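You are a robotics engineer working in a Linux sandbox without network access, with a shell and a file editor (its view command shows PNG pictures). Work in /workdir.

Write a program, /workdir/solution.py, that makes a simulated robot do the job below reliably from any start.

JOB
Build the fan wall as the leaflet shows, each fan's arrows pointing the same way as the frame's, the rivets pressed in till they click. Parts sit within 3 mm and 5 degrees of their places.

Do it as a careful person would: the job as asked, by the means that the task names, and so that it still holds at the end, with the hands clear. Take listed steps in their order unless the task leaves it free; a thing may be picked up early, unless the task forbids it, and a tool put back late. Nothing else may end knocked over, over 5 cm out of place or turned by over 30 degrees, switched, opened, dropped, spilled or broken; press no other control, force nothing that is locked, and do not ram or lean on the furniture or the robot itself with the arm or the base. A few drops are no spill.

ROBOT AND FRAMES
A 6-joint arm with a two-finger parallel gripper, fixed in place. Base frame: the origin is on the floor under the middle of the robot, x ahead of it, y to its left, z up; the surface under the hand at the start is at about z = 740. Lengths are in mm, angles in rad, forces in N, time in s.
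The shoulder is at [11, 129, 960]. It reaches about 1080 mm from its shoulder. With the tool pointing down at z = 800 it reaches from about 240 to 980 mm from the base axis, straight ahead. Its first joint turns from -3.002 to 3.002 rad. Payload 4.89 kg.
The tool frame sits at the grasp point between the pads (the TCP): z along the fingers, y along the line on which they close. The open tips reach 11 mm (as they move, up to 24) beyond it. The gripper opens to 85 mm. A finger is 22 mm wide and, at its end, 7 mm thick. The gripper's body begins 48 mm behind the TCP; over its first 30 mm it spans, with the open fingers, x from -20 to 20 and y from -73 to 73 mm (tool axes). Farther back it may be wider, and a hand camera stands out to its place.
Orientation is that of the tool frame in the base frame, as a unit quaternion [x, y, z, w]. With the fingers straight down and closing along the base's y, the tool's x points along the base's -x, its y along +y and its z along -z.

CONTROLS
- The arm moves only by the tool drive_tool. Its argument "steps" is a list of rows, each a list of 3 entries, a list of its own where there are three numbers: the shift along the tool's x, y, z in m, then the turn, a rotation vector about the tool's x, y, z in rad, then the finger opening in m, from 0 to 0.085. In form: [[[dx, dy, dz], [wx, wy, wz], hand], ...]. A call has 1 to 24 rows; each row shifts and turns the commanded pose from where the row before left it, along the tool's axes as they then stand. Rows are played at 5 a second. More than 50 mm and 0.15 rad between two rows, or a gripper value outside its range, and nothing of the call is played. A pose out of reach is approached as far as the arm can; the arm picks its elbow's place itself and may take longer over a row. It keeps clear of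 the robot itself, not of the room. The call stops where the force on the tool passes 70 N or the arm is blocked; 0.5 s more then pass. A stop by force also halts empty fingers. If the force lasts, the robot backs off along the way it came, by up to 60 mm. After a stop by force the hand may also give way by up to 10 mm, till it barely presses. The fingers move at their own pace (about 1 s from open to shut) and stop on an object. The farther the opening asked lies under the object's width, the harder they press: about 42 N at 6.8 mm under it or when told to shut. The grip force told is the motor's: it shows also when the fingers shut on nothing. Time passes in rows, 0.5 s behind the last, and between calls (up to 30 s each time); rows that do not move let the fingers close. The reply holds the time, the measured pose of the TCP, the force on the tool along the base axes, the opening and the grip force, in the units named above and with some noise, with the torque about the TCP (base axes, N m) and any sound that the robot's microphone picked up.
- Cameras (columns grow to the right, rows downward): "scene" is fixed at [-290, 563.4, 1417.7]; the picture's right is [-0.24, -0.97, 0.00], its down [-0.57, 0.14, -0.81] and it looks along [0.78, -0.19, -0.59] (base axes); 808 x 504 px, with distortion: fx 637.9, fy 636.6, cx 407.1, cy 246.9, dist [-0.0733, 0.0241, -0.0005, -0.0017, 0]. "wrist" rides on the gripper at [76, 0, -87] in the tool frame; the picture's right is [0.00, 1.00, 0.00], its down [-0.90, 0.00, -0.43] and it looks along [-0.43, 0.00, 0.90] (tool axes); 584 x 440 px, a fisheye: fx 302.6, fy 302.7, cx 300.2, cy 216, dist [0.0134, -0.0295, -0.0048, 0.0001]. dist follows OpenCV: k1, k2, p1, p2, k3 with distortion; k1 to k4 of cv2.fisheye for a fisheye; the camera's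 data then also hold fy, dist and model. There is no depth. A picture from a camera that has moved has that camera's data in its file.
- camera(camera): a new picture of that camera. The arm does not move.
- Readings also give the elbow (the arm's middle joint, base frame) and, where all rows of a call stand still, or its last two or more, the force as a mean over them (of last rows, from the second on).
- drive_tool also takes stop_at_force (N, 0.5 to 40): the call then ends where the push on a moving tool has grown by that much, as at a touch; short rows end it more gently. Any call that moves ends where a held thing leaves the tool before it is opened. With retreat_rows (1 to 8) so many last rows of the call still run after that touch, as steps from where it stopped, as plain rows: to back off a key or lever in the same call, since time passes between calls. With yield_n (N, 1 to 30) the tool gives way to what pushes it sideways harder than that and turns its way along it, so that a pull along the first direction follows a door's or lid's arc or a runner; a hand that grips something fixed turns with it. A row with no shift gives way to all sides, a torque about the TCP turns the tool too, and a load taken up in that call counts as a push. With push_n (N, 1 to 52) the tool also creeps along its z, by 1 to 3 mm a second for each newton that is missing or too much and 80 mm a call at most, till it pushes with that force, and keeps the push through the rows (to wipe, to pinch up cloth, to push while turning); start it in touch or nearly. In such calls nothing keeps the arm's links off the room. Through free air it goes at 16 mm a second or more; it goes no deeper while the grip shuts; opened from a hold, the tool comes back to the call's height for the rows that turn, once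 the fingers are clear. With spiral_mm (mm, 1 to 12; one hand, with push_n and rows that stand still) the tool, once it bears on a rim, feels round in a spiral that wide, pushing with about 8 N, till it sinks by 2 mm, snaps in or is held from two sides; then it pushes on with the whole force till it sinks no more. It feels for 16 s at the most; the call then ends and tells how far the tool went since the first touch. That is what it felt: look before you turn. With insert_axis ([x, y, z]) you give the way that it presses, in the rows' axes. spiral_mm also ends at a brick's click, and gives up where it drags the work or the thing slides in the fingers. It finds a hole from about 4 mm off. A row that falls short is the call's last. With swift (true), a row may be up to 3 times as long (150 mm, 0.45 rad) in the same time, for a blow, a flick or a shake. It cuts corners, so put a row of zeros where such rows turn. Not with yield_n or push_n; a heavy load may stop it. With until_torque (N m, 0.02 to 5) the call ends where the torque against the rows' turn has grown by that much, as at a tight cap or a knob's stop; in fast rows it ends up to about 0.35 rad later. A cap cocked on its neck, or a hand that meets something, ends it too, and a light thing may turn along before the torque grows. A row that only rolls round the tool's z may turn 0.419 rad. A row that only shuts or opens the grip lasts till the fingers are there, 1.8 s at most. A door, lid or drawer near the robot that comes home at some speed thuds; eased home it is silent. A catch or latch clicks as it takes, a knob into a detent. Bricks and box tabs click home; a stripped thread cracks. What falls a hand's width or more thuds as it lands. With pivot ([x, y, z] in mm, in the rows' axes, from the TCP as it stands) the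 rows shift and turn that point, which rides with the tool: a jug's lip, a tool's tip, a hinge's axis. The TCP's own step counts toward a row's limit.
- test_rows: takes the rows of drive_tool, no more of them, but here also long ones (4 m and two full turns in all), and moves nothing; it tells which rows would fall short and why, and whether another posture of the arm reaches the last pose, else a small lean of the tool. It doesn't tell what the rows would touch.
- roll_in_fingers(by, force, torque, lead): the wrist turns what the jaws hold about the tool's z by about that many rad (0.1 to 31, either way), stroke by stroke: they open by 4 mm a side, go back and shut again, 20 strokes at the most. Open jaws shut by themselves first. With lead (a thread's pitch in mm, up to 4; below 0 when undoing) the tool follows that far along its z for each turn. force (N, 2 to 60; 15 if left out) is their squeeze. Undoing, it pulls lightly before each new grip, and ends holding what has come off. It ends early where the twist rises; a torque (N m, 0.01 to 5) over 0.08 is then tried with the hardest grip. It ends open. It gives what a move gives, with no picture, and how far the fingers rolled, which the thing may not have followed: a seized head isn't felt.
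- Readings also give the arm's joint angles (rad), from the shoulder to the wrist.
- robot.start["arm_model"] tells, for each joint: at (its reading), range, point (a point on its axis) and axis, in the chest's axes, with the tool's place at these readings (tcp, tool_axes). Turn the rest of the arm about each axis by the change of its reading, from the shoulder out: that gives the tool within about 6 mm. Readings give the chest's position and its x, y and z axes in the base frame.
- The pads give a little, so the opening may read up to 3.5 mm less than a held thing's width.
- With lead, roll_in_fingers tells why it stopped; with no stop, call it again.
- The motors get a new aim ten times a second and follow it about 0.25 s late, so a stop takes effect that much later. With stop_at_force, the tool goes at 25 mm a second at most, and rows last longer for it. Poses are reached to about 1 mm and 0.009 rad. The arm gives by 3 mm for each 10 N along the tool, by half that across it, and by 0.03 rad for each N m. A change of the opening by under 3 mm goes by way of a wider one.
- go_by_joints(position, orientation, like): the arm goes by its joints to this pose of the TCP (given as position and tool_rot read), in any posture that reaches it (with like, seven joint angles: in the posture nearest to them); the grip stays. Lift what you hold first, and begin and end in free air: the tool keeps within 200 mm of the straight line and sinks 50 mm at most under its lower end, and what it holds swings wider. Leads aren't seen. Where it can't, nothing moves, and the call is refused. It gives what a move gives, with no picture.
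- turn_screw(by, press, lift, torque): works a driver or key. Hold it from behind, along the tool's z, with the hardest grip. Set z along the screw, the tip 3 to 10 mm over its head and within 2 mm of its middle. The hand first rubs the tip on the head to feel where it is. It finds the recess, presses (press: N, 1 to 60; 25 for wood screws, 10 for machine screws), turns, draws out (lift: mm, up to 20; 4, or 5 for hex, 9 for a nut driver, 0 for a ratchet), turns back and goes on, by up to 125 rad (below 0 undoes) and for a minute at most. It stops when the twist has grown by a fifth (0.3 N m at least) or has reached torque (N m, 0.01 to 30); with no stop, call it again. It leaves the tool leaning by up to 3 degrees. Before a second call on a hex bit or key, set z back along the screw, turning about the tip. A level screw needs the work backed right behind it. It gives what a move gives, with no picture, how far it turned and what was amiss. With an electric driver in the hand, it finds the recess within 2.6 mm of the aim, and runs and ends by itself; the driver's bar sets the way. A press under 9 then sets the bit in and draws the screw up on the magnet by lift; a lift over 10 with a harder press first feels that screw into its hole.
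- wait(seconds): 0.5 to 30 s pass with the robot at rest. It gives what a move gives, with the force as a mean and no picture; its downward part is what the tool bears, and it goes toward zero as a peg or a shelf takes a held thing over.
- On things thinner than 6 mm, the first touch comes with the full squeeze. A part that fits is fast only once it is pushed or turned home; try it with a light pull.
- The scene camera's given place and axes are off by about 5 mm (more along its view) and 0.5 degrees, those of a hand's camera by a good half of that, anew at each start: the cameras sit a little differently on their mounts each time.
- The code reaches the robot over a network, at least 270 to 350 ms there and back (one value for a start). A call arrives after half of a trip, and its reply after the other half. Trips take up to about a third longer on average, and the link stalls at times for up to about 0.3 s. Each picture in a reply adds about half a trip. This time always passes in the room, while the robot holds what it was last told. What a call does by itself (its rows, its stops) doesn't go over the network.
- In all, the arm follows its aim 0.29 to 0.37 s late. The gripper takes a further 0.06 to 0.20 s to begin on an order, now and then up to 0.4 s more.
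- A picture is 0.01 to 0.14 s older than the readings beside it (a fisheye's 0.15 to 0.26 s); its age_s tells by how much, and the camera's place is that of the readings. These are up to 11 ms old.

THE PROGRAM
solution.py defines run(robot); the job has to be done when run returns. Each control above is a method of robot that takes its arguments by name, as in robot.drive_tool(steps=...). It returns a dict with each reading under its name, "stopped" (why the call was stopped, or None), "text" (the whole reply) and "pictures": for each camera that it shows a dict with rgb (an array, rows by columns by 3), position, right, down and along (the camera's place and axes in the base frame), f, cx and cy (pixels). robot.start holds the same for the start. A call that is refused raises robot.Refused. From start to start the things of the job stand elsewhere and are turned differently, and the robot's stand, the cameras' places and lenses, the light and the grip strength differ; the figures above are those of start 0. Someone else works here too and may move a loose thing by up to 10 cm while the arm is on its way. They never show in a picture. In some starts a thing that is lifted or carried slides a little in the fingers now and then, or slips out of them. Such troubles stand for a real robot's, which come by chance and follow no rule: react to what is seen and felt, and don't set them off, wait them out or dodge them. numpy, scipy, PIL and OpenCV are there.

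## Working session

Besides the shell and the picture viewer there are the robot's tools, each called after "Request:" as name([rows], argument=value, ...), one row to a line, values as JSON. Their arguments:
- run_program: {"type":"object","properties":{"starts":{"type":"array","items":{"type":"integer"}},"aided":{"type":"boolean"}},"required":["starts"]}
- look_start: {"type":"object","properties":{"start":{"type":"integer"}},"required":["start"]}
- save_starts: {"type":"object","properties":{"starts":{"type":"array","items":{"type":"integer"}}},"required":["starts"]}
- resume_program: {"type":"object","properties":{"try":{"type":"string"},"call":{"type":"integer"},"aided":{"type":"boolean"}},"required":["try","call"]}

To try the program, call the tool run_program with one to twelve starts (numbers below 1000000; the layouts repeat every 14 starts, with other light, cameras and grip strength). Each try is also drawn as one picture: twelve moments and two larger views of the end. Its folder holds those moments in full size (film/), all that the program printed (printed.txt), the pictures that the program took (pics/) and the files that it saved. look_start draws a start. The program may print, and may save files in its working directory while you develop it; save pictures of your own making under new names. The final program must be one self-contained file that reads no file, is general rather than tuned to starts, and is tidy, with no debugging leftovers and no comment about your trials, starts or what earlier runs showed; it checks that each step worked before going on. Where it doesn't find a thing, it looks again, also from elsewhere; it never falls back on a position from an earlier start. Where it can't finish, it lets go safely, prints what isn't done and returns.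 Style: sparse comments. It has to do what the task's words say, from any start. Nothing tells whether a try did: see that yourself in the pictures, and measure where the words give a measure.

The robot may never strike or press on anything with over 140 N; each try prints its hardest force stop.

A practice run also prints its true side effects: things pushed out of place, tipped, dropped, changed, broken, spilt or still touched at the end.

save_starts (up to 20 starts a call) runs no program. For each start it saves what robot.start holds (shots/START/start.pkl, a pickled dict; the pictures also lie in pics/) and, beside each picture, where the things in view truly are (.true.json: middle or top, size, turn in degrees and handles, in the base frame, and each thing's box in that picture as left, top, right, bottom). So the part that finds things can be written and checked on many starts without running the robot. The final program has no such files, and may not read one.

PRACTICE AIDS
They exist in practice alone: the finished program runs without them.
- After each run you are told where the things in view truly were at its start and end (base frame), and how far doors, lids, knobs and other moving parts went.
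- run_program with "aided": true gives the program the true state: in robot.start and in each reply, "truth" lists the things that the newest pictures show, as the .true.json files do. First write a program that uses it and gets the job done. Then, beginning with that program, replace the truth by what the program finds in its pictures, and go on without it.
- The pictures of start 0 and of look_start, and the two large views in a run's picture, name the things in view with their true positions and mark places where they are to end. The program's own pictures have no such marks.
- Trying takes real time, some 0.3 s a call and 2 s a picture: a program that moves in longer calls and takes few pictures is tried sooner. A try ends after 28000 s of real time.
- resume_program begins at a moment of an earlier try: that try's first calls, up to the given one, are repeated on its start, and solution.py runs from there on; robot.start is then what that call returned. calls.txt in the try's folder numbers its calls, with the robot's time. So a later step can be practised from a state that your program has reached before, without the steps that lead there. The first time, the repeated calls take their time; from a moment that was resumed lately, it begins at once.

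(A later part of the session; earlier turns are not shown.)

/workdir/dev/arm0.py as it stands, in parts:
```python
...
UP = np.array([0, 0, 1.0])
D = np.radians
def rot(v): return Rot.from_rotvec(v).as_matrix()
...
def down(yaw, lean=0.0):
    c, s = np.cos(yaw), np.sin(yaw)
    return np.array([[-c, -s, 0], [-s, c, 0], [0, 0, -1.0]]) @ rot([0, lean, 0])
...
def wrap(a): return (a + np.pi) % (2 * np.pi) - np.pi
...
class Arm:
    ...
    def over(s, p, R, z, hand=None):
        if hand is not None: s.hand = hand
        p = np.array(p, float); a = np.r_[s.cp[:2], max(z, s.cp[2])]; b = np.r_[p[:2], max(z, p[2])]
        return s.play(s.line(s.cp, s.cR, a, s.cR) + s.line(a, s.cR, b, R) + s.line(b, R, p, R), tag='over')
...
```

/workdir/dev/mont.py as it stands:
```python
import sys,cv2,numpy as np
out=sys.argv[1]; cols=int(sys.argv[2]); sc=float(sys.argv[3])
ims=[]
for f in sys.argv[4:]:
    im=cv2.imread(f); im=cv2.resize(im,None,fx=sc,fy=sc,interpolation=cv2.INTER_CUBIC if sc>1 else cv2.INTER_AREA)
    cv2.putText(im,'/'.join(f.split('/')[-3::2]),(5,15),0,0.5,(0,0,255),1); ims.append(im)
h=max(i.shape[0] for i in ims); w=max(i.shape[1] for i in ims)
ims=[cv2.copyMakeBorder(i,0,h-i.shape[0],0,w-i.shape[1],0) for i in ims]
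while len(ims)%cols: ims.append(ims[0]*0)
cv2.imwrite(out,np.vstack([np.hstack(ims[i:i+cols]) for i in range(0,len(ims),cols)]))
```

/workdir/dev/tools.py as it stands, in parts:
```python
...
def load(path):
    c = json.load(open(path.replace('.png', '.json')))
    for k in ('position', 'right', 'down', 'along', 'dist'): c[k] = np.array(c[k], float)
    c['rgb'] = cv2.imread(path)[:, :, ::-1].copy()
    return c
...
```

```bash
cd /workdir; cat shots/0/pics/000_scene.true.json | head -c 1500; echo; python3 - <<'E'
import pickle,json,numpy as np,cv2,glob
out=[]
for s in range(14):
    st=pickle.load(open(f'shots/{s}/start.pkl','rb'))
    print(s,st['position'],st['tool_rot'],np.round(st['pictures']['scene']['position']))
print(st.keys()); print(st['pictures']['wrist'].keys())
E
```

```text
{"time_s": 0.0, "things": [{"name": "fan frame", "centre": [498.0, 481.0, 787.0], "size": [360.0, 110.0, 94.0], "yaw": -42.0, "tilt": 0, "foot_top_z": [740.0, 834.0], "box": [249, 198, 428, 383]}, {"name": "bay fan", "centre": [258.0, 613.0, 780.0], "size": [80.0, 38.0, 80.0], "yaw": -109.0, "tilt": 0, "foot_top_z": [740.0, 820.0], "box": [231, 376, 309, 444]}, {"name": "finger guard", "centre": [750.0, 186.0, 794.0], "size": [80.0, 5.0, 97.0], "yaw": -21.0, "tilt": 0, "foot_top_z": [746.0, 843.0], "box": [471, 147, 477, 203]}, {"name": "bay fan", "centre": [470.0, 725.0, 780.0], "size": [80.0, 38.0, 80.0], "yaw": 57.0, "tilt": 0, "foot_top_z": [740.0, 820.0], "box": [151, 281, 222, 347]}, {"name": "finger guard", "centre": [766.0, 228.0, 794.0], "size": [80.0, 5.0, 97.0], "yaw": -21.0, "tilt": 0, "foot_top_z": [746.0, 843.0], "box": [448, 145, 455, 201]}, {"name": "bay fan", "centre": [531.0, 622.0, 780.0], "size": [80.0, 38.0, 80.0], "yaw": -30.0, "tilt": 0, "foot_top_z": [740.0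, 820.0], "box": [228, 243, 280, 316]}, {"name": "finger guard", "centre": [782.0, 270.0, 794.0], "size": [80.0, 5.0, 97.0], "yaw": -21.0, "tilt": 0, "foot_top_z": [746.0, 843.0], "box": [425, 144, 432, 200]}, {"name": "top rail", "centre": [389.0, 399.0, 758.0], "size": [340.0, 30.0, 36.0], "yaw": -50.0, "tilt": 0, "foot_top_z": [740.0, 776.0], "box": [330, 270, 480, 412]}, {"name": "push rivet", "centre": [549.0, 247.0, 748.0], "size": [17.0, 17.0, 31.0], "yaw": -109.0, "tilt": 90, "foot_top_z": [7
0 [502.6, 313.1, 1054.1] [0.0, 1.0, 0.0, 0.0] [-290.  563. 1418.]
1 [286.6, 562.9, 1027.2] [-0.001, 1.0, 0.0, 0.0] [ 664.  -47. 1584.]
2 [296.0, 508.0, 1009.1] [-0.001, 1.0, 0.0, 0.0] [ 683. -551. 1705.]
3 [565.3, 235.6, 1113.6] [0.0, 1.0, 0.0, 0.0] [ -11.  575. 1670.]
4 [278.3, 434.1, 1063.8] [0.0, 1.0, 0.0, 0.0] [ 771. -326. 1604.]
5 [529.2, 226.6, 1087.1] [0.0, 1.0, 0.0, 0.0] [-191.  496. 1608.]
6 [336.6, 286.3, 1114.9] [0.0, 1.0, 0.0, 0.0] [ 597. -103. 1686.]
7 [324.5, 312.4, 1060.5] [0.0, 1.0, 0.0, 0.0] [ 733. -242. 1908.]
8 [567.6, 153.3, 1007.1] [0.0, 1.0, 0.0, 0.0] [-185.  663. 1496.]
9 [482.2, 280.1, 1081.8] [-0.001, 1.0, 0.0, 0.001] [-142.  775. 1535.]
10 [558.5, 49.3, 1056.3] [0.0, 1.0, 0.0, 0.0] [-334.  458. 1426.]
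11 [116.0, 449.6, 1055.8] [0.0, 1.0, 0.0, 0.0] [-137.  804. 1537.]
12 [162.8, 465.5, 1028.9] [0.0, 1.0, 0.0, 0.0] [-284.  793. 1499.]
13 [21.4, 548.9, 1026.3] [0.0, 1.0, 0.0, 0.0] [ 398. -203. 1561.]
dict_keys(['stopped', 'text', 'time_s', 'position', 'tool_rot', 'ft_force', 'torque', 'width', 'grip_force', 'joint angles', 'elbow', 'chest position', 'chest axes', 'pictures', 'arm_model'])
dict_keys(['position', 'right', 'down', 'along', 'f', 'cx', 'cy', 'fy', 'dist', 'model', 'age_s', 'rgb'])
```

```bash
cd /workdir; python3 dev/mont.py v/a.png 4 0.6 $(for i in 0 1 2 3 4 5 6 7 8 9 10 11 12 13; do echo shots/$i/pics/000_scene.png; done)
```

```text
(no output)
```

View /workdir/v/a.png

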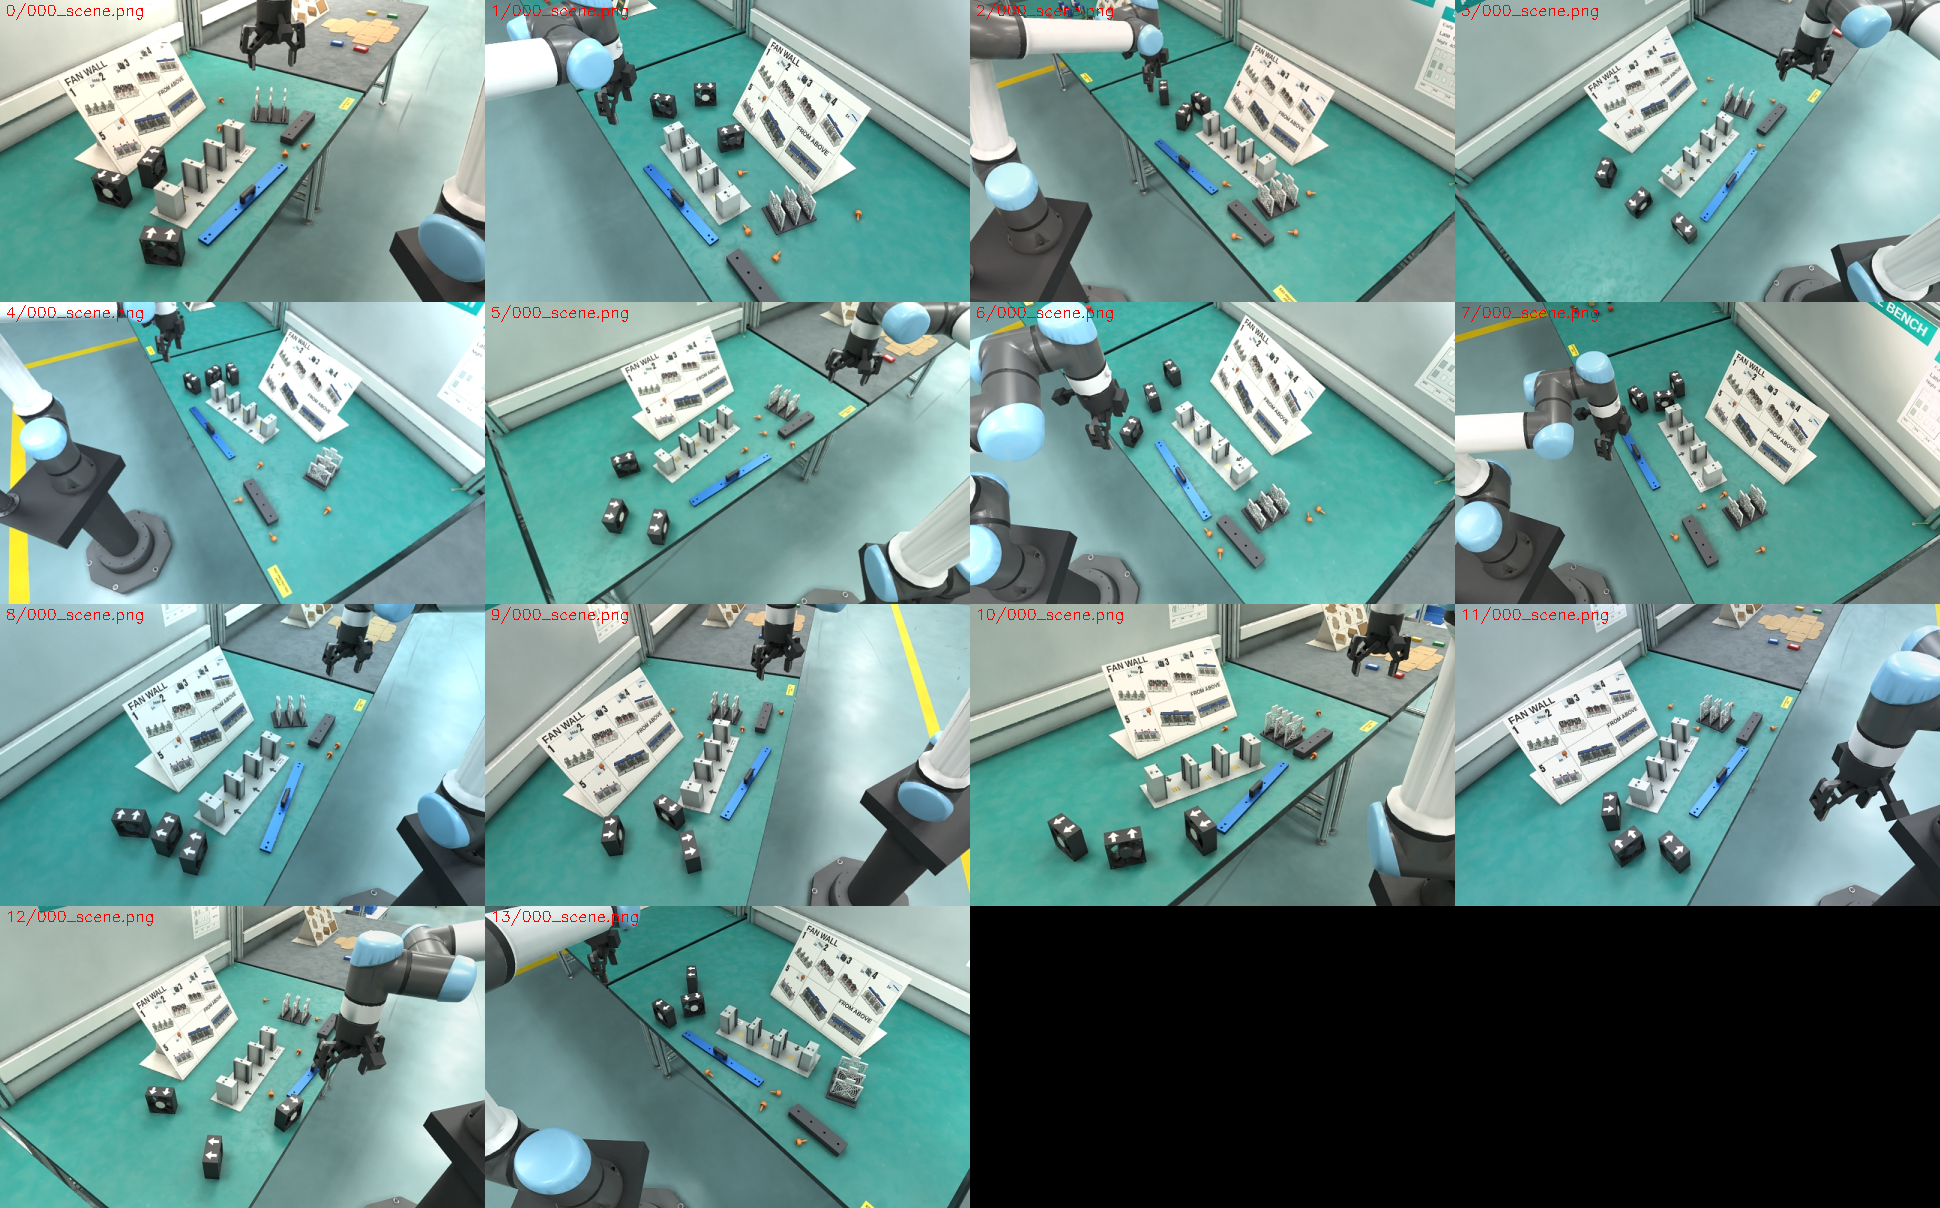

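```bash
cd /workdir; cat > dev/plan.py <<'E'
import json,numpy as np,cv2
out=[]
for s in range(14):
    T={}
    for c in ('scene','wrist'):
        for t in json.load(open(f'shots/{s}/pics/000_{c}.true.json'))['things']: T[(t['name'],tuple(t['centre']))]=t
    im=np.full((470,470,3),255,np.uint8); f=lambda P:np.int32(np.c_[(1100-P[:,1])*0.4,(1150-P[:,0])*0.4])
    for r in (600,800,925): cv2.circle(im,tuple(f(np.array([[60,0]]))[0].tolist()),int(r*.4),(200,200,200))
    for (n,c),t in T.items():
        a=np.radians(t['yaw']);R=np.array([[np.cos(a),-np.sin(a)],[np.sin(a),np.cos(a)]]); w,h=t['size'][:2]
        if n=='push rivet': h=31
        if n=='leaflet': print(s,t)
        P=np.array([[-1,-1],[1,-1],[1,1],[-1,1]])*[w/2,h/2]@R.T+c[:2]
        col={'push rivet':(0,100,255),'top rail':(255,0,0)}.get(n,(0,0,0))
        cv2.polylines(im,[f(P)],True,col)
        if n in('push rivet','bay fan','fan frame'): cv2.arrowedLine(im,*[tuple(x.tolist()) for x in f(np.array([c[:2],R@[0,50]+c[:2]]))],(0,0,255),1,tipLength=.3)
    cv2.putText(im,str(s),(5,15),0,.5,(0,0,0)); out.append(im)
out+= [out[0]*0]*2
cv2.imwrite('v/a.png',np.vstack([np.hstack(out[i:i+4]) for i in range(0,16,4)]))
E
python3 dev/plan.py | cut -c1-200
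```

```text
(no output)
```

View /workdir/v/a.png

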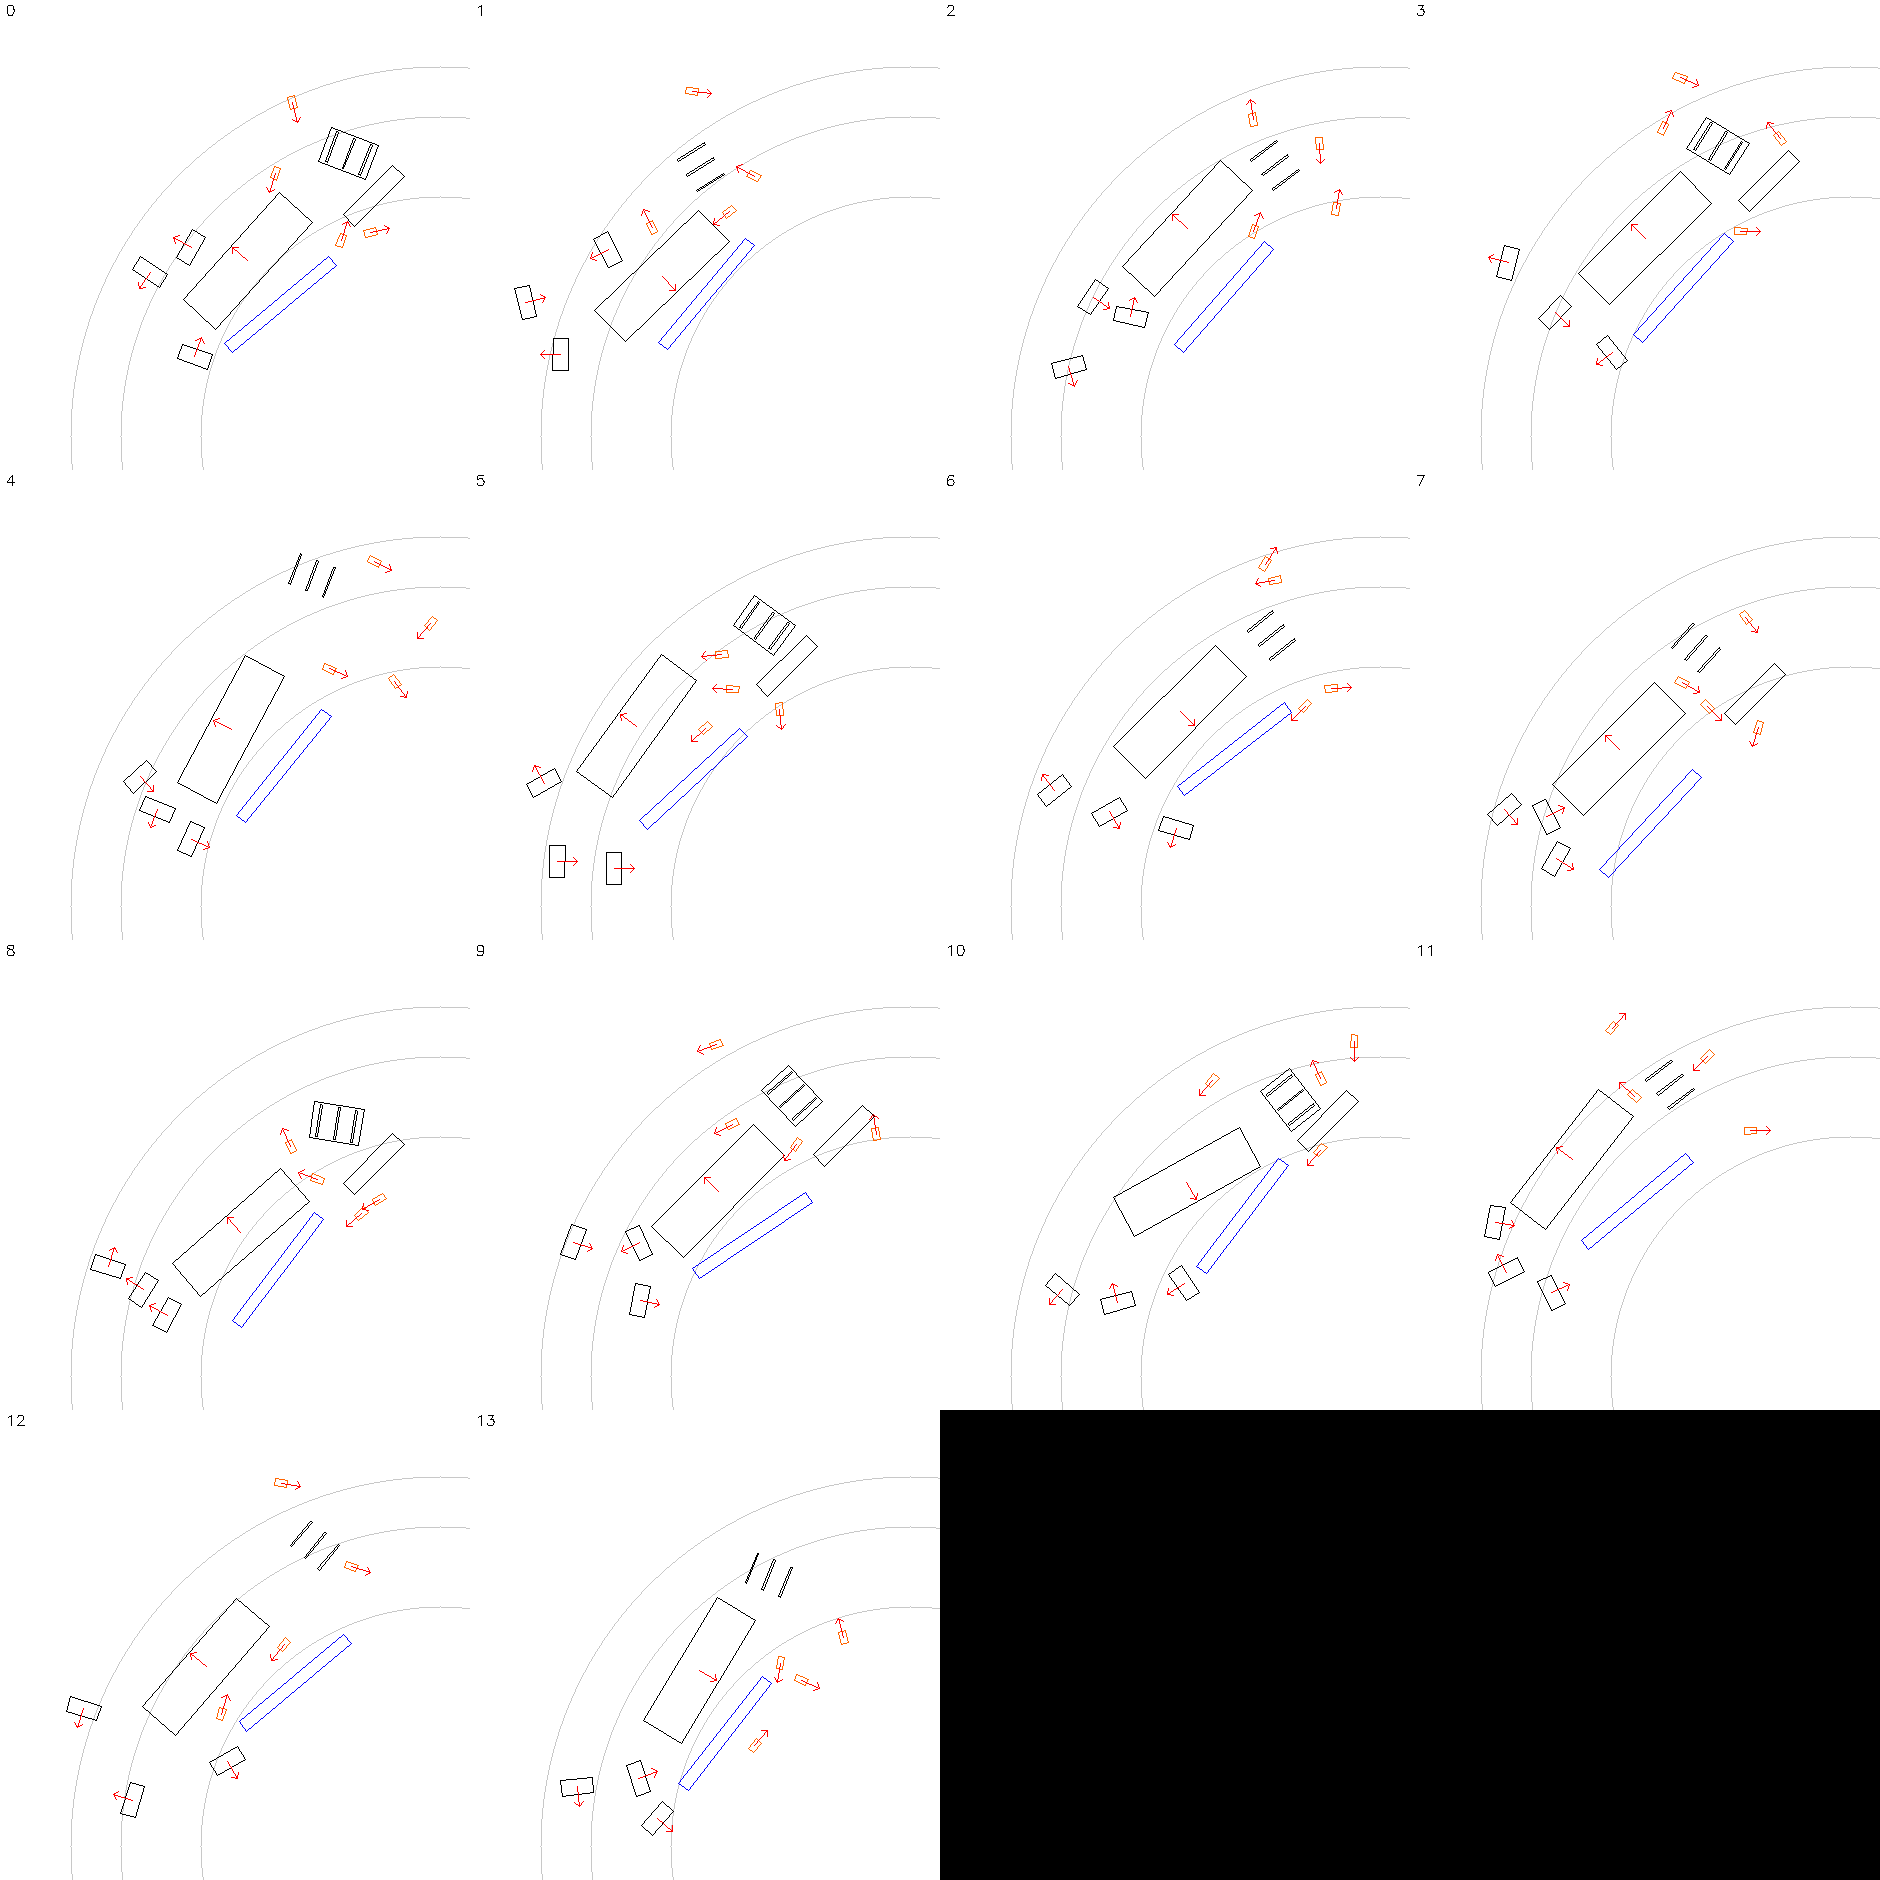

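```bash
cd /workdir; cat dev/arm0.py > solution.py; cat >> solution.py <<'E'

def run(robot):
    import json
    a = Arm(robot); T = {}; log = []
    def note(rep):
        for t in rep.get('truth', []):
            k = [k for k in T if k[0] == t['name'] and np.hypot(k[1] - t['centre'][0], k[2] - t['centre'][1]) < 8]
            T[k[0] if k else (t['name'], *t['centre'][:2])] = t
    def snap(tag):
        rep = robot.camera(camera='wrist'); note(rep); log.append(dict(tag=tag, p=a.p.tolist(), R=a.R.tolist(), w=a.width, truth=rep['truth']))
    note(robot.start)
    f = [t for t in T.values() if t['name'] == 'fan frame'][0]; c = np.array(f['centre'][:2] + [0]); fy = D(f['yaw'])
    az = np.arctan2(c[1], c[0] - 60)
    for k in (-2, -1, 0, 1, 2):
        b = az + D(21) * k; u = np.array([np.cos(b), np.sin(b), 0])
        R = down(b - D(90), D(-8)); p = np.array([60, 0, 1215]) + 730 * u - R @ [76, 0, -87]
        a.over(p, R, 1120, hand=85); snap('over')
    for dy, lean, dist in ((0, 0, 260), (90, -10, 250), (180, 25, 230), (270, -10, 250)):
        y = fy + D(dy); y = az + wrap(y - az)
        if abs(y - az + 0.2) > 2.9: y -= np.sign(y - az) * 0.35
        R = down(y, D(lean)); look = R @ rot([0, D(-18), 0])[:, 2]
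        p = c + UP * 800 - dist * look - R @ [76, 0, -87]
        a.over(p, R, 980); snap('cal')
    for t in list(T.values()):
        c = np.array(t['centre'][:2] + [0]); b = np.arctan2(c[1], c[0] - 60); y = D(t['yaw'])
        if np.hypot(c[0] - 60, c[1]) > 880: continue
        y = b + wrap(2 * (y - b)) / 2
        if t['name'] == 'bay fan': a.over(c + UP * 880, down(y), 950, hand=60); snap('fan')
        if t['name'] == 'guard rack': a.over(c + UP * 895, down(y), 950, hand=25); snap('guard')
        if t['name'] == 'top rail': a.over(c + UP * 890, down(y), 950, hand=40); snap('rail')
        if t['name'] == 'push rivet' and not any(l['tag'] == 'rivet' for l in log): a.over(c + UP * 885, down(b), 950, hand=30); snap('rivet')
    json.dump(dict(log=log, things=list(T.values())), open('log.json', 'w'))
E
```

```text
(no output)
```

Request:
run_program(starts=[15,16,17,18,19,20,21,22,24,25,26,27], aided=true)

```text
start 15: the program ran to its end; ended at 54 s after 25 calls; force stops 0; side effects: none; picture: runs/009_start15/film.png
truly, at the start (base frame, mm): fan frame middle [461.0, 620.0, 787.0], turned 134.0 degrees; bay fan middle [526.0, 755.0, 780.0], turned 28.0 degrees; finger guard middle [694.0, 499.0, 794.0], turned -58.0 degrees; bay fan middle [263.0, 872.0, 780.0], turned -1.0 degrees; finger guard middle [732.0, 523.0, 794.0], turned -58.0 degrees; bay fan middle [394.0, 961.0, 780.0], turned -166.0 degrees; finger guard middle [770.0, 547.0, 794.0], turned -58.0 degrees; top rail middle [415.0, 509.0, 758.0], turned -40.0 degrees; push rivet middle [922.0, 544.0, 748.0], turned 173.0 degrees; push rivet middle [582.0, 645.0, 748.0], turned -64.0 degrees; push rivet middle [621.0, 452.0, 748.0], turned 39.0 degrees; push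 rivet middle [710.0, 389.0, 748.0], turned -27.0 degrees; rivet holder middle [661.0, 308.0, 753.0], turned -45.0 degrees
truly, at the end (base frame, mm): fan frame middle [461.0, 620.0, 787.0], turned 134.0 degrees; bay fan middle [526.0, 755.0, 780.0], turned 28.0 degrees; finger guard middle [694.0, 499.0, 794.0], turned -58.0 degrees; bay fan middle [263.0, 872.0, 780.0], turned -1.0 degrees; finger guard middle [732.0, 523.0, 794.0], turned -58.0 degrees; bay fan middle [394.0, 961.0, 780.0], turned -166.0 degrees; finger guard middle [770.0, 547.0, 794.0], turned -58.0 degrees; top rail middle [415.0, 509.0, 758.0], turned -40.0 degrees; push rivet middle [922.0, 544.0, 748.0], turned 173.0 degrees; push rivet middle [582.0, 645.0, 748.0], turned -64.0 degrees; push rivet middle [621.0, 452.0, 748.0], turned 39.0 degrees; push rivet middle [710.0, 389.0, 748.0], turned -27.0 degrees; guard rack middle [732.0, 523.0, 749.0], turned -58.0 degrees; rivet holder middle [661.0, 308.0, 753.0], turned -45.0 degrees; leaflet middle [717.0, 818.0, 873.0], turned -47.0 degrees
   3.5 over     [ 787.5  106.8 1139.9] err [-0.   0.9  0.5] [ 4.  0. -1.] F [0.3 0.5 0.2] [-0.01, 0.06, -0.03] w 85.1 0.1 
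   6.5 over     [ 702.8  359.6 1138.1] err [ 1.5  0.  -1.3] [-6. -1. -5.] F [-0.5 -0.2  0.2] [0.01, 0.0, 0.01] w 85.1 0.1 
   9.6 over     [ 529.6  567.7 1141. ] err [-0.2  2.2  1.6] [-3. -2. -5.] F [-0.4  0.9  0. ] [-0.01, -0.03, -0.03] w 85.1 0.0 
  12.7 over     [ 296.6  698.8 1138.6] err [ 0.7  2.5 -0.8] [-4. -5.  0.] F [0.4 0.6 0.8] [-0.02, -0.02, 0.03] w 85.1 0.0 
  15.7 over     [  27.8  734.6 1137.8] err [-2.9 -0.  -1.6] [-1. -1. -2.] F [-0.1  0.8  0.2] [-0.01, -0.02, 0.01] w 85.1 0.1 
  21.0 over     [466.  617.8 960.2] err [ 2.   0.9 -0.1] [-2.  1. -1.] F [0.4 0.4 0. ] [-0.01, 0.04, -0.01] w 85.1 0.0 
  25.0 over     [487.6 632.  947.3] err [ 1.5  0.9 -1. ] [ 0. -1. -1.] F [ 0.3  0.4 -0.3] [-0.03, -0.04, 0.04] w 85.1 0.1 
  35.0 over     [501.3 578.  915.8] err [-1.5  1.3 -1.5] [-2.  2.  4.] F [-0.6 -0.5  0.2] [-0.02, 0.05, 0.0] w 85.1 0.1 
  40.1 over     [442.  602.4 947.2] err [ 0.7  1.4 -1.1] [-3. -2.  2.] F [ 0.1 -1.4 -0.7] [0.03, -0.04, 0.02] w 85.1 0.1 
  44.9 over     [414.9 509.4 889. ] err [-0.1  0.4 -1. ] [-3.  3. -2.] F [0.3 0.3 0.2] [-0.02, -0.01, 0.0] w 40.4 0.1 
  49.6 over     [582.9 644.8 883.8] err [ 0.9 -0.2 -1.2] [-1.  2.  6.] F [1.2 0.5 0.5] [0.0, 0.02, 0.01] w 30.3 0.1 
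  53.6 over     [734.  523.7 894.6] err [ 2.   0.7 -0.4] [1. 2. 0.] F [-0.1 -0.1  0.1] [0.01, -0.03, 0.01] w 24.5 0.0

start 16: the program ran to its end; ended at 73 s after 33 calls; force stops 0; side effects: none; picture: runs/009_start16/film.png
truly, at the start (base frame, mm): fan frame middle [579.0, 481.0, 787.0], turned -43.0 degrees; bay fan middle [234.0, 778.0, 780.0], turned 106.0 degrees; finger guard middle [702.0, 235.0, 794.0], turned -53.0 degrees; bay fan middle [358.0, 623.0, 780.0], turned -102.0 degrees; finger guard middle [738.0, 262.0, 794.0], turned -53.0 degrees; bay fan middle [407.0, 717.0, 780.0], turned 146.0 degrees; finger guard middle [774.0, 289.0, 794.0], turned -53.0 degrees; top rail middle [407.0, 389.0, 758.0], turned -41.0 degrees; push rivet middle [628.0, 110.0, 748.0], turned -100.0 degrees; push rivet middle [852.0, 317.0, 748.0], turned -81.0 degrees; push rivet middle [572.0, 316.0, 748.0], turned -109.0 degrees; push rivet middle [791.0, 151.0, 748.0], turned 92.0 degrees; rivet holder middle [661.0, 166.0, 753.0], turned -45.0 degrees
truly, at the end (base frame, mm): fan frame middle [579.0, 481.0, 787.0], turned -43.0 degrees; bay fan middle [234.0, 778.0, 780.0], turned 106.0 degrees; finger guard middle [702.0, 235.0, 794.0], turned -53.0 degrees; bay fan middle [358.0, 623.0, 780.0], turned -102.0 degrees; finger guard middle [738.0, 262.0, 794.0], turned -53.0 degrees; bay fan middle [407.0, 717.0, 780.0], turned 146.0 degrees; finger guard middle [774.0, 289.0, 794.0], turned -53.0 degrees; top rail middle [407.0, 389.0, 758.0], turned -41.0 degrees; push rivet middle [628.0, 110.0, 748.0], turned -100.0 degrees; push rivet middle [852.0, 317.0, 748.0], turned -81.0 degrees; push rivet middle [572.0, 316.0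, 748.0], turned -109.0 degrees; push rivet middle [791.0, 151.0, 748.0], turned 92.0 degrees; guard rack middle [738.0, 262.0, 749.0], turned -53.0 degrees; rivet holder middle [661.0, 166.0, 753.0], turned -45.0 degrees; leaflet middle [712.0, 662.0, 873.0], turned -47.0 degrees
   4.0 over     [ 790.5  -76.1 1138.9] err [-0.7  0.8 -0.5] [-3.  2.  1.] F [-0.8 -0.3  0.1] [0.01, -0.03, -0.01] w 85.1 0.1 
   7.0 over     [ 770.6  190.6 1139.8] err [0.4 0.3 0.4] [-5.  3.  2.] F [ 0.5  0.4 -0.7] [0.0, 0.04, 0.01] w 85.1 0.1 
  10.1 over     [ 655.   430.7 1139.9] err [ 0.2 -1.4  0.5] [-4.  1. -2.] F [ 0.4 -1.1 -0.1] [0.01, 0.02, 0.0] w 85.1 0.0 
  13.1 over     [ 460.9  615.7 1139.6] err [ 0.5 -0.9  0.2] [-3. -2. -1.] F [-0.2  0.2  0.5] [0.02, 0.0, -0.02] w 85.1 0.0 
  16.2 over     [ 211.5  717.9 1139. ] err [-1.4 -1.2 -0.4] [-2. -3. -2.] F [-0.2  0.4 -0.2] [0.0, -0.02, -0.02] w 85.1 0.0 
  20.2 over     [575.4 483.1 960.3] err [-0.4 -0.9  0. ] [-2.  1.  1.] F [1.  0.6 0.3] [0.03, -0.01, 0.01] w 85.1 0.0 
  24.7 over     [561.1 461.  948.8] err [0.8 0.1 0.5] [ 3.  4. -0.] F [-0.3 -0.8  0.4] [0.0, 0.01, 0.01] w 85.1 0.0 
  29.8 over     [535.  522.  917.3] err [-0. -0. -0.] [-3. -1. -4.] F [ 0.6  0.4 -0.2] [0.03, 0.0, -0.02] w 85.1 0.1 
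  40.2 over     [597.8 501.1 948.4] err [0.1 0.  0.1] [-1.  2. -3.] F [-0.9 -0.1  0.4] [0.01, 0.0, 0.02] w 85.1 0.0 
  49.5 over     [234.9 779.1 881.2] err [0.9 1.1 1.2] [ 0. -3. -3.] F [ 1.1 -1.1 -0.4] [0.01, 0.01, -0.03] w 60.4 0.1 
  52.7 over     [357.7 622.2 880.5] err [-0.3 -0.8  0.5] [-1.  4. -0.] F [-0.5 -0.7 -0.3] [0.0, -0.01, -0.01] w 60.4 0.1 
  56.7 over     [407.3 717.1 881.1] err [0.3 0.1 1.1] [-2. -1.  1.] F [-0.5 -0.2 -0.6] [0.01, -0.02, -0.05] w 60.4 0.1 
  64.6 over     [407.2 388.8 890.5] err [ 0.2 -0.2  0.5] [3. 1. 2.] F [ 0.1  0.  -0.1] [-0.03, 0.0, -0.02] w 40.4 0.1 
  68.4 over     [627.3 109.1 885.7] err [-0.7 -0.9  0.7] [4. 2. 1.] F [1.  0.1 0. ] [-0.01, 0.05, 0.03] w 30.3 0.1 
  72.5 over     [738.9 261.4 895.7] err [ 0.9 -0.6  0.7] [-2.  1.  0.] F [-0.5 -1.1 -1.2] [0.02, -0.02, -0.03] w 25.3 0.1

start 17: the program ran to its end; ended at 61 s after 29 calls; force stops 0; side effects: none; picture: runs/009_start17/film.png
truly, at the start (base frame, mm): fan frame middle [554.0, 512.0, 787.0], turned -45.0 degrees; bay fan middle [493.0, 855.0, 780.0], turned -15.0 degrees; finger guard middle [761.0, 292.0, 794.0], turned -32.0 degrees; bay fan middle [269.0, 595.0, 780.0], turned 39.0 degrees; finger guard middle [785.0, 330.0, 794.0], turned -32.0 degrees; bay fan middle [368.0, 737.0, 780.0], turned 136.0 degrees; finger guard middle [809.0, 368.0, 794.0], turned -32.0 degrees; top rail middle [430.0, 417.0, 758.0], turned 138.0 degrees; push rivet middle [955.0, 426.0, 748.0], turned 157.0 degrees; push rivet middle [829.0, 467.0, 748.0], turned -116.0 degrees; push rivet middle [804.0, 176.0, 748.0], turned -51.0 degrees; push rivet middle [572.0, 273.0, 748.0], turned 178.0 degrees; rivet holder middle [696.0, 202.0, 753.0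], turned -45.0 degrees
truly, at the end (base frame, mm): fan frame middle [554.0, 512.0, 787.0], turned -45.0 degrees; bay fan middle [493.0, 855.0, 780.0], turned -15.0 degrees; finger guard middle [761.0, 292.0, 794.0], turned -32.0 degrees; bay fan middle [269.0, 595.0, 780.0], turned 39.0 degrees; finger guard middle [785.0, 330.0, 794.0], turned -32.0 degrees; bay fan middle [368.0, 737.0, 780.0], turned 136.0 degrees; finger guard middle [809.0, 368.0, 794.0], turned -32.0 degrees; top rail middle [430.0, 417.0, 758.0], turned 138.0 degrees; push rivet middle [955.0, 426.0, 748.0], turned 157.0 degrees; push rivet middle [829.0, 467.0, 748.0], turned -116.0 degrees; push rivet middle [804.0, 176.0, 748.0], turned -51.0 degrees; push rivet middle [572.0, 273.0, 748.0], turned 178.0 degrees; guard rack middle [785.0, 330.0, 749.0], turned -32.0 degrees; rivet holder middle [696.0, 202.0, 753.0], turned -45.0 degrees; leaflet middle [810.0, 705.0, 873.0], turned -42.0 degrees
   4.0 over     [ 793.7  -36.2 1139.3] err [-0.6 -0.3 -0.1] [-1.  1.  1.] F [ 0.2 -0.7  0.5] [-0.03, -0.02, 0.0] w 85.2 0.1 
   7.1 over     [ 757.7  230.2 1140.1] err [-0.7  0.6  0.7] [-0. -3. -2.] F [1.  0.4 0.5] [0.0, 0.02, 0.0] w 85.2 0.2 
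  10.2 over     [ 630.1  465.4 1140.6] err [0.4 0.7 1.2] [-1.  2. -1.] F [-0.1 -0.8 -0.4] [0.03, 0.03, 0.03] w 85.2 0.0 
  13.4 over     [ 424.5  636.6 1140.4] err [-0.9 -1.4  1. ] [-0.  1.  3.] F [-0.2 -0.2  0.3] [0.04, -0.01, 0.0] w 85.2 0.1 
  16.7 over     [ 170.5  725.6 1139.4] err [-2. -1. -0.] [-3. -1. -4.] F [ 1.  -0.4 -0.2] [0.0, 0.0, 0.04] w 85.2 0.1 
  20.9 over     [550.7 514.3 959.7] err [-0.2 -0.8 -0.6] [-2.  1.  1.] F [ 0.3 -0.4  0.5] [-0.01, -0.05, 0.0] w 85.2 0.0 
  25.5 over     [534.  492.6 948.1] err [-0.6 -0.  -0.2] [-5. -1.  3.] F [0.5 0.  0.3] [0.0, 0.04, 0.0] w 85.2 0.1 
  30.6 over     [512.  553.2 916.4] err [ 0.5 -1.3 -0.9] [ 1.  1. -5.] F [ 0.3 -0.5  0.3] [0.01, -0.01, 0.0] w 85.2 0.0 
  35.3 over     [578.2 523.9 948.6] err [-0.7  0.3  0.3] [-2. -1. -2.] F [ 0.2  0.  -0.3] [0.02, 0.04, -0.02] w 85.2 0.1 
  42.8 over     [268.9 594.3 879. ] err [-0.1 -0.7 -1. ] [-4. -1.  0.] F [ 0.3  0.3 -0.7] [0.0, 0.03, 0.04] w 60.3 0.1 
  47.7 over     [366.9 735.7 879.1] err [-1.1 -1.3 -0.9] [-2.  5. -1.] F [ 0.5 -0.9 -0.2] [-0.02, 0.0, 0.01] w 60.3 0.1 
  51.5 over     [430.3 415.5 890.7] err [ 0.3 -1.5  0.7] [-0.  4. -2.] F [-0.4  1.3  0.8] [0.0, 0.05, 0.01] w 40.5 0.0 
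  57.0 over     [803.6 175.9 885.2] err [-0.4 -0.1  0.2] [2. 2. 2.] F [ 0.1 -0.2  0.3] [-0.02, -0.02, 0.03] w 30.4 0.1 
  60.5 over     [785.2 330.9 894.5] err [ 0.2  0.9 -0.5] [-3.  3. -1.] F [ 0.3  0.4 -0.3] [0.0, -0.01, 0.02] w 25.4 0.1

start 18: the program ran to its end; ended at 69 s after 30 calls; force stops 0; side effects: none; picture: runs/009_start18/film.png
truly, at the start (base frame, mm): fan frame middle [501.0, 522.0, 787.0], turned -28.0 degrees; bay fan middle [383.0, 750.0, 780.0], turned 132.0 degrees; finger guard middle [869.0, 278.0, 794.0], turned -21.0 degrees; bay fan middle [227.0, 622.0, 780.0], turned 156.0 degrees; finger guard middle [886.0, 320.0, 794.0], turned -21.0 degrees; bay fan middle [302.0, 706.0, 780.0], turned 68.0 degrees; finger guard middle [902.0, 362.0, 794.0], turned -21.0 degrees; top rail middle [410.0, 391.0, 758.0], turned -39.0 degrees; push rivet middle [922.0, 164.0, 748.0], turned 151.0 degrees; push rivet middle [767.0, 23.0, 748.0], turned 50.0 degrees; push rivet middle [653.0, 277.0, 748.0], turned 157.0 degrees; push rivet middle [621.0, 113.0, 748.0], turned 126.0 degrees
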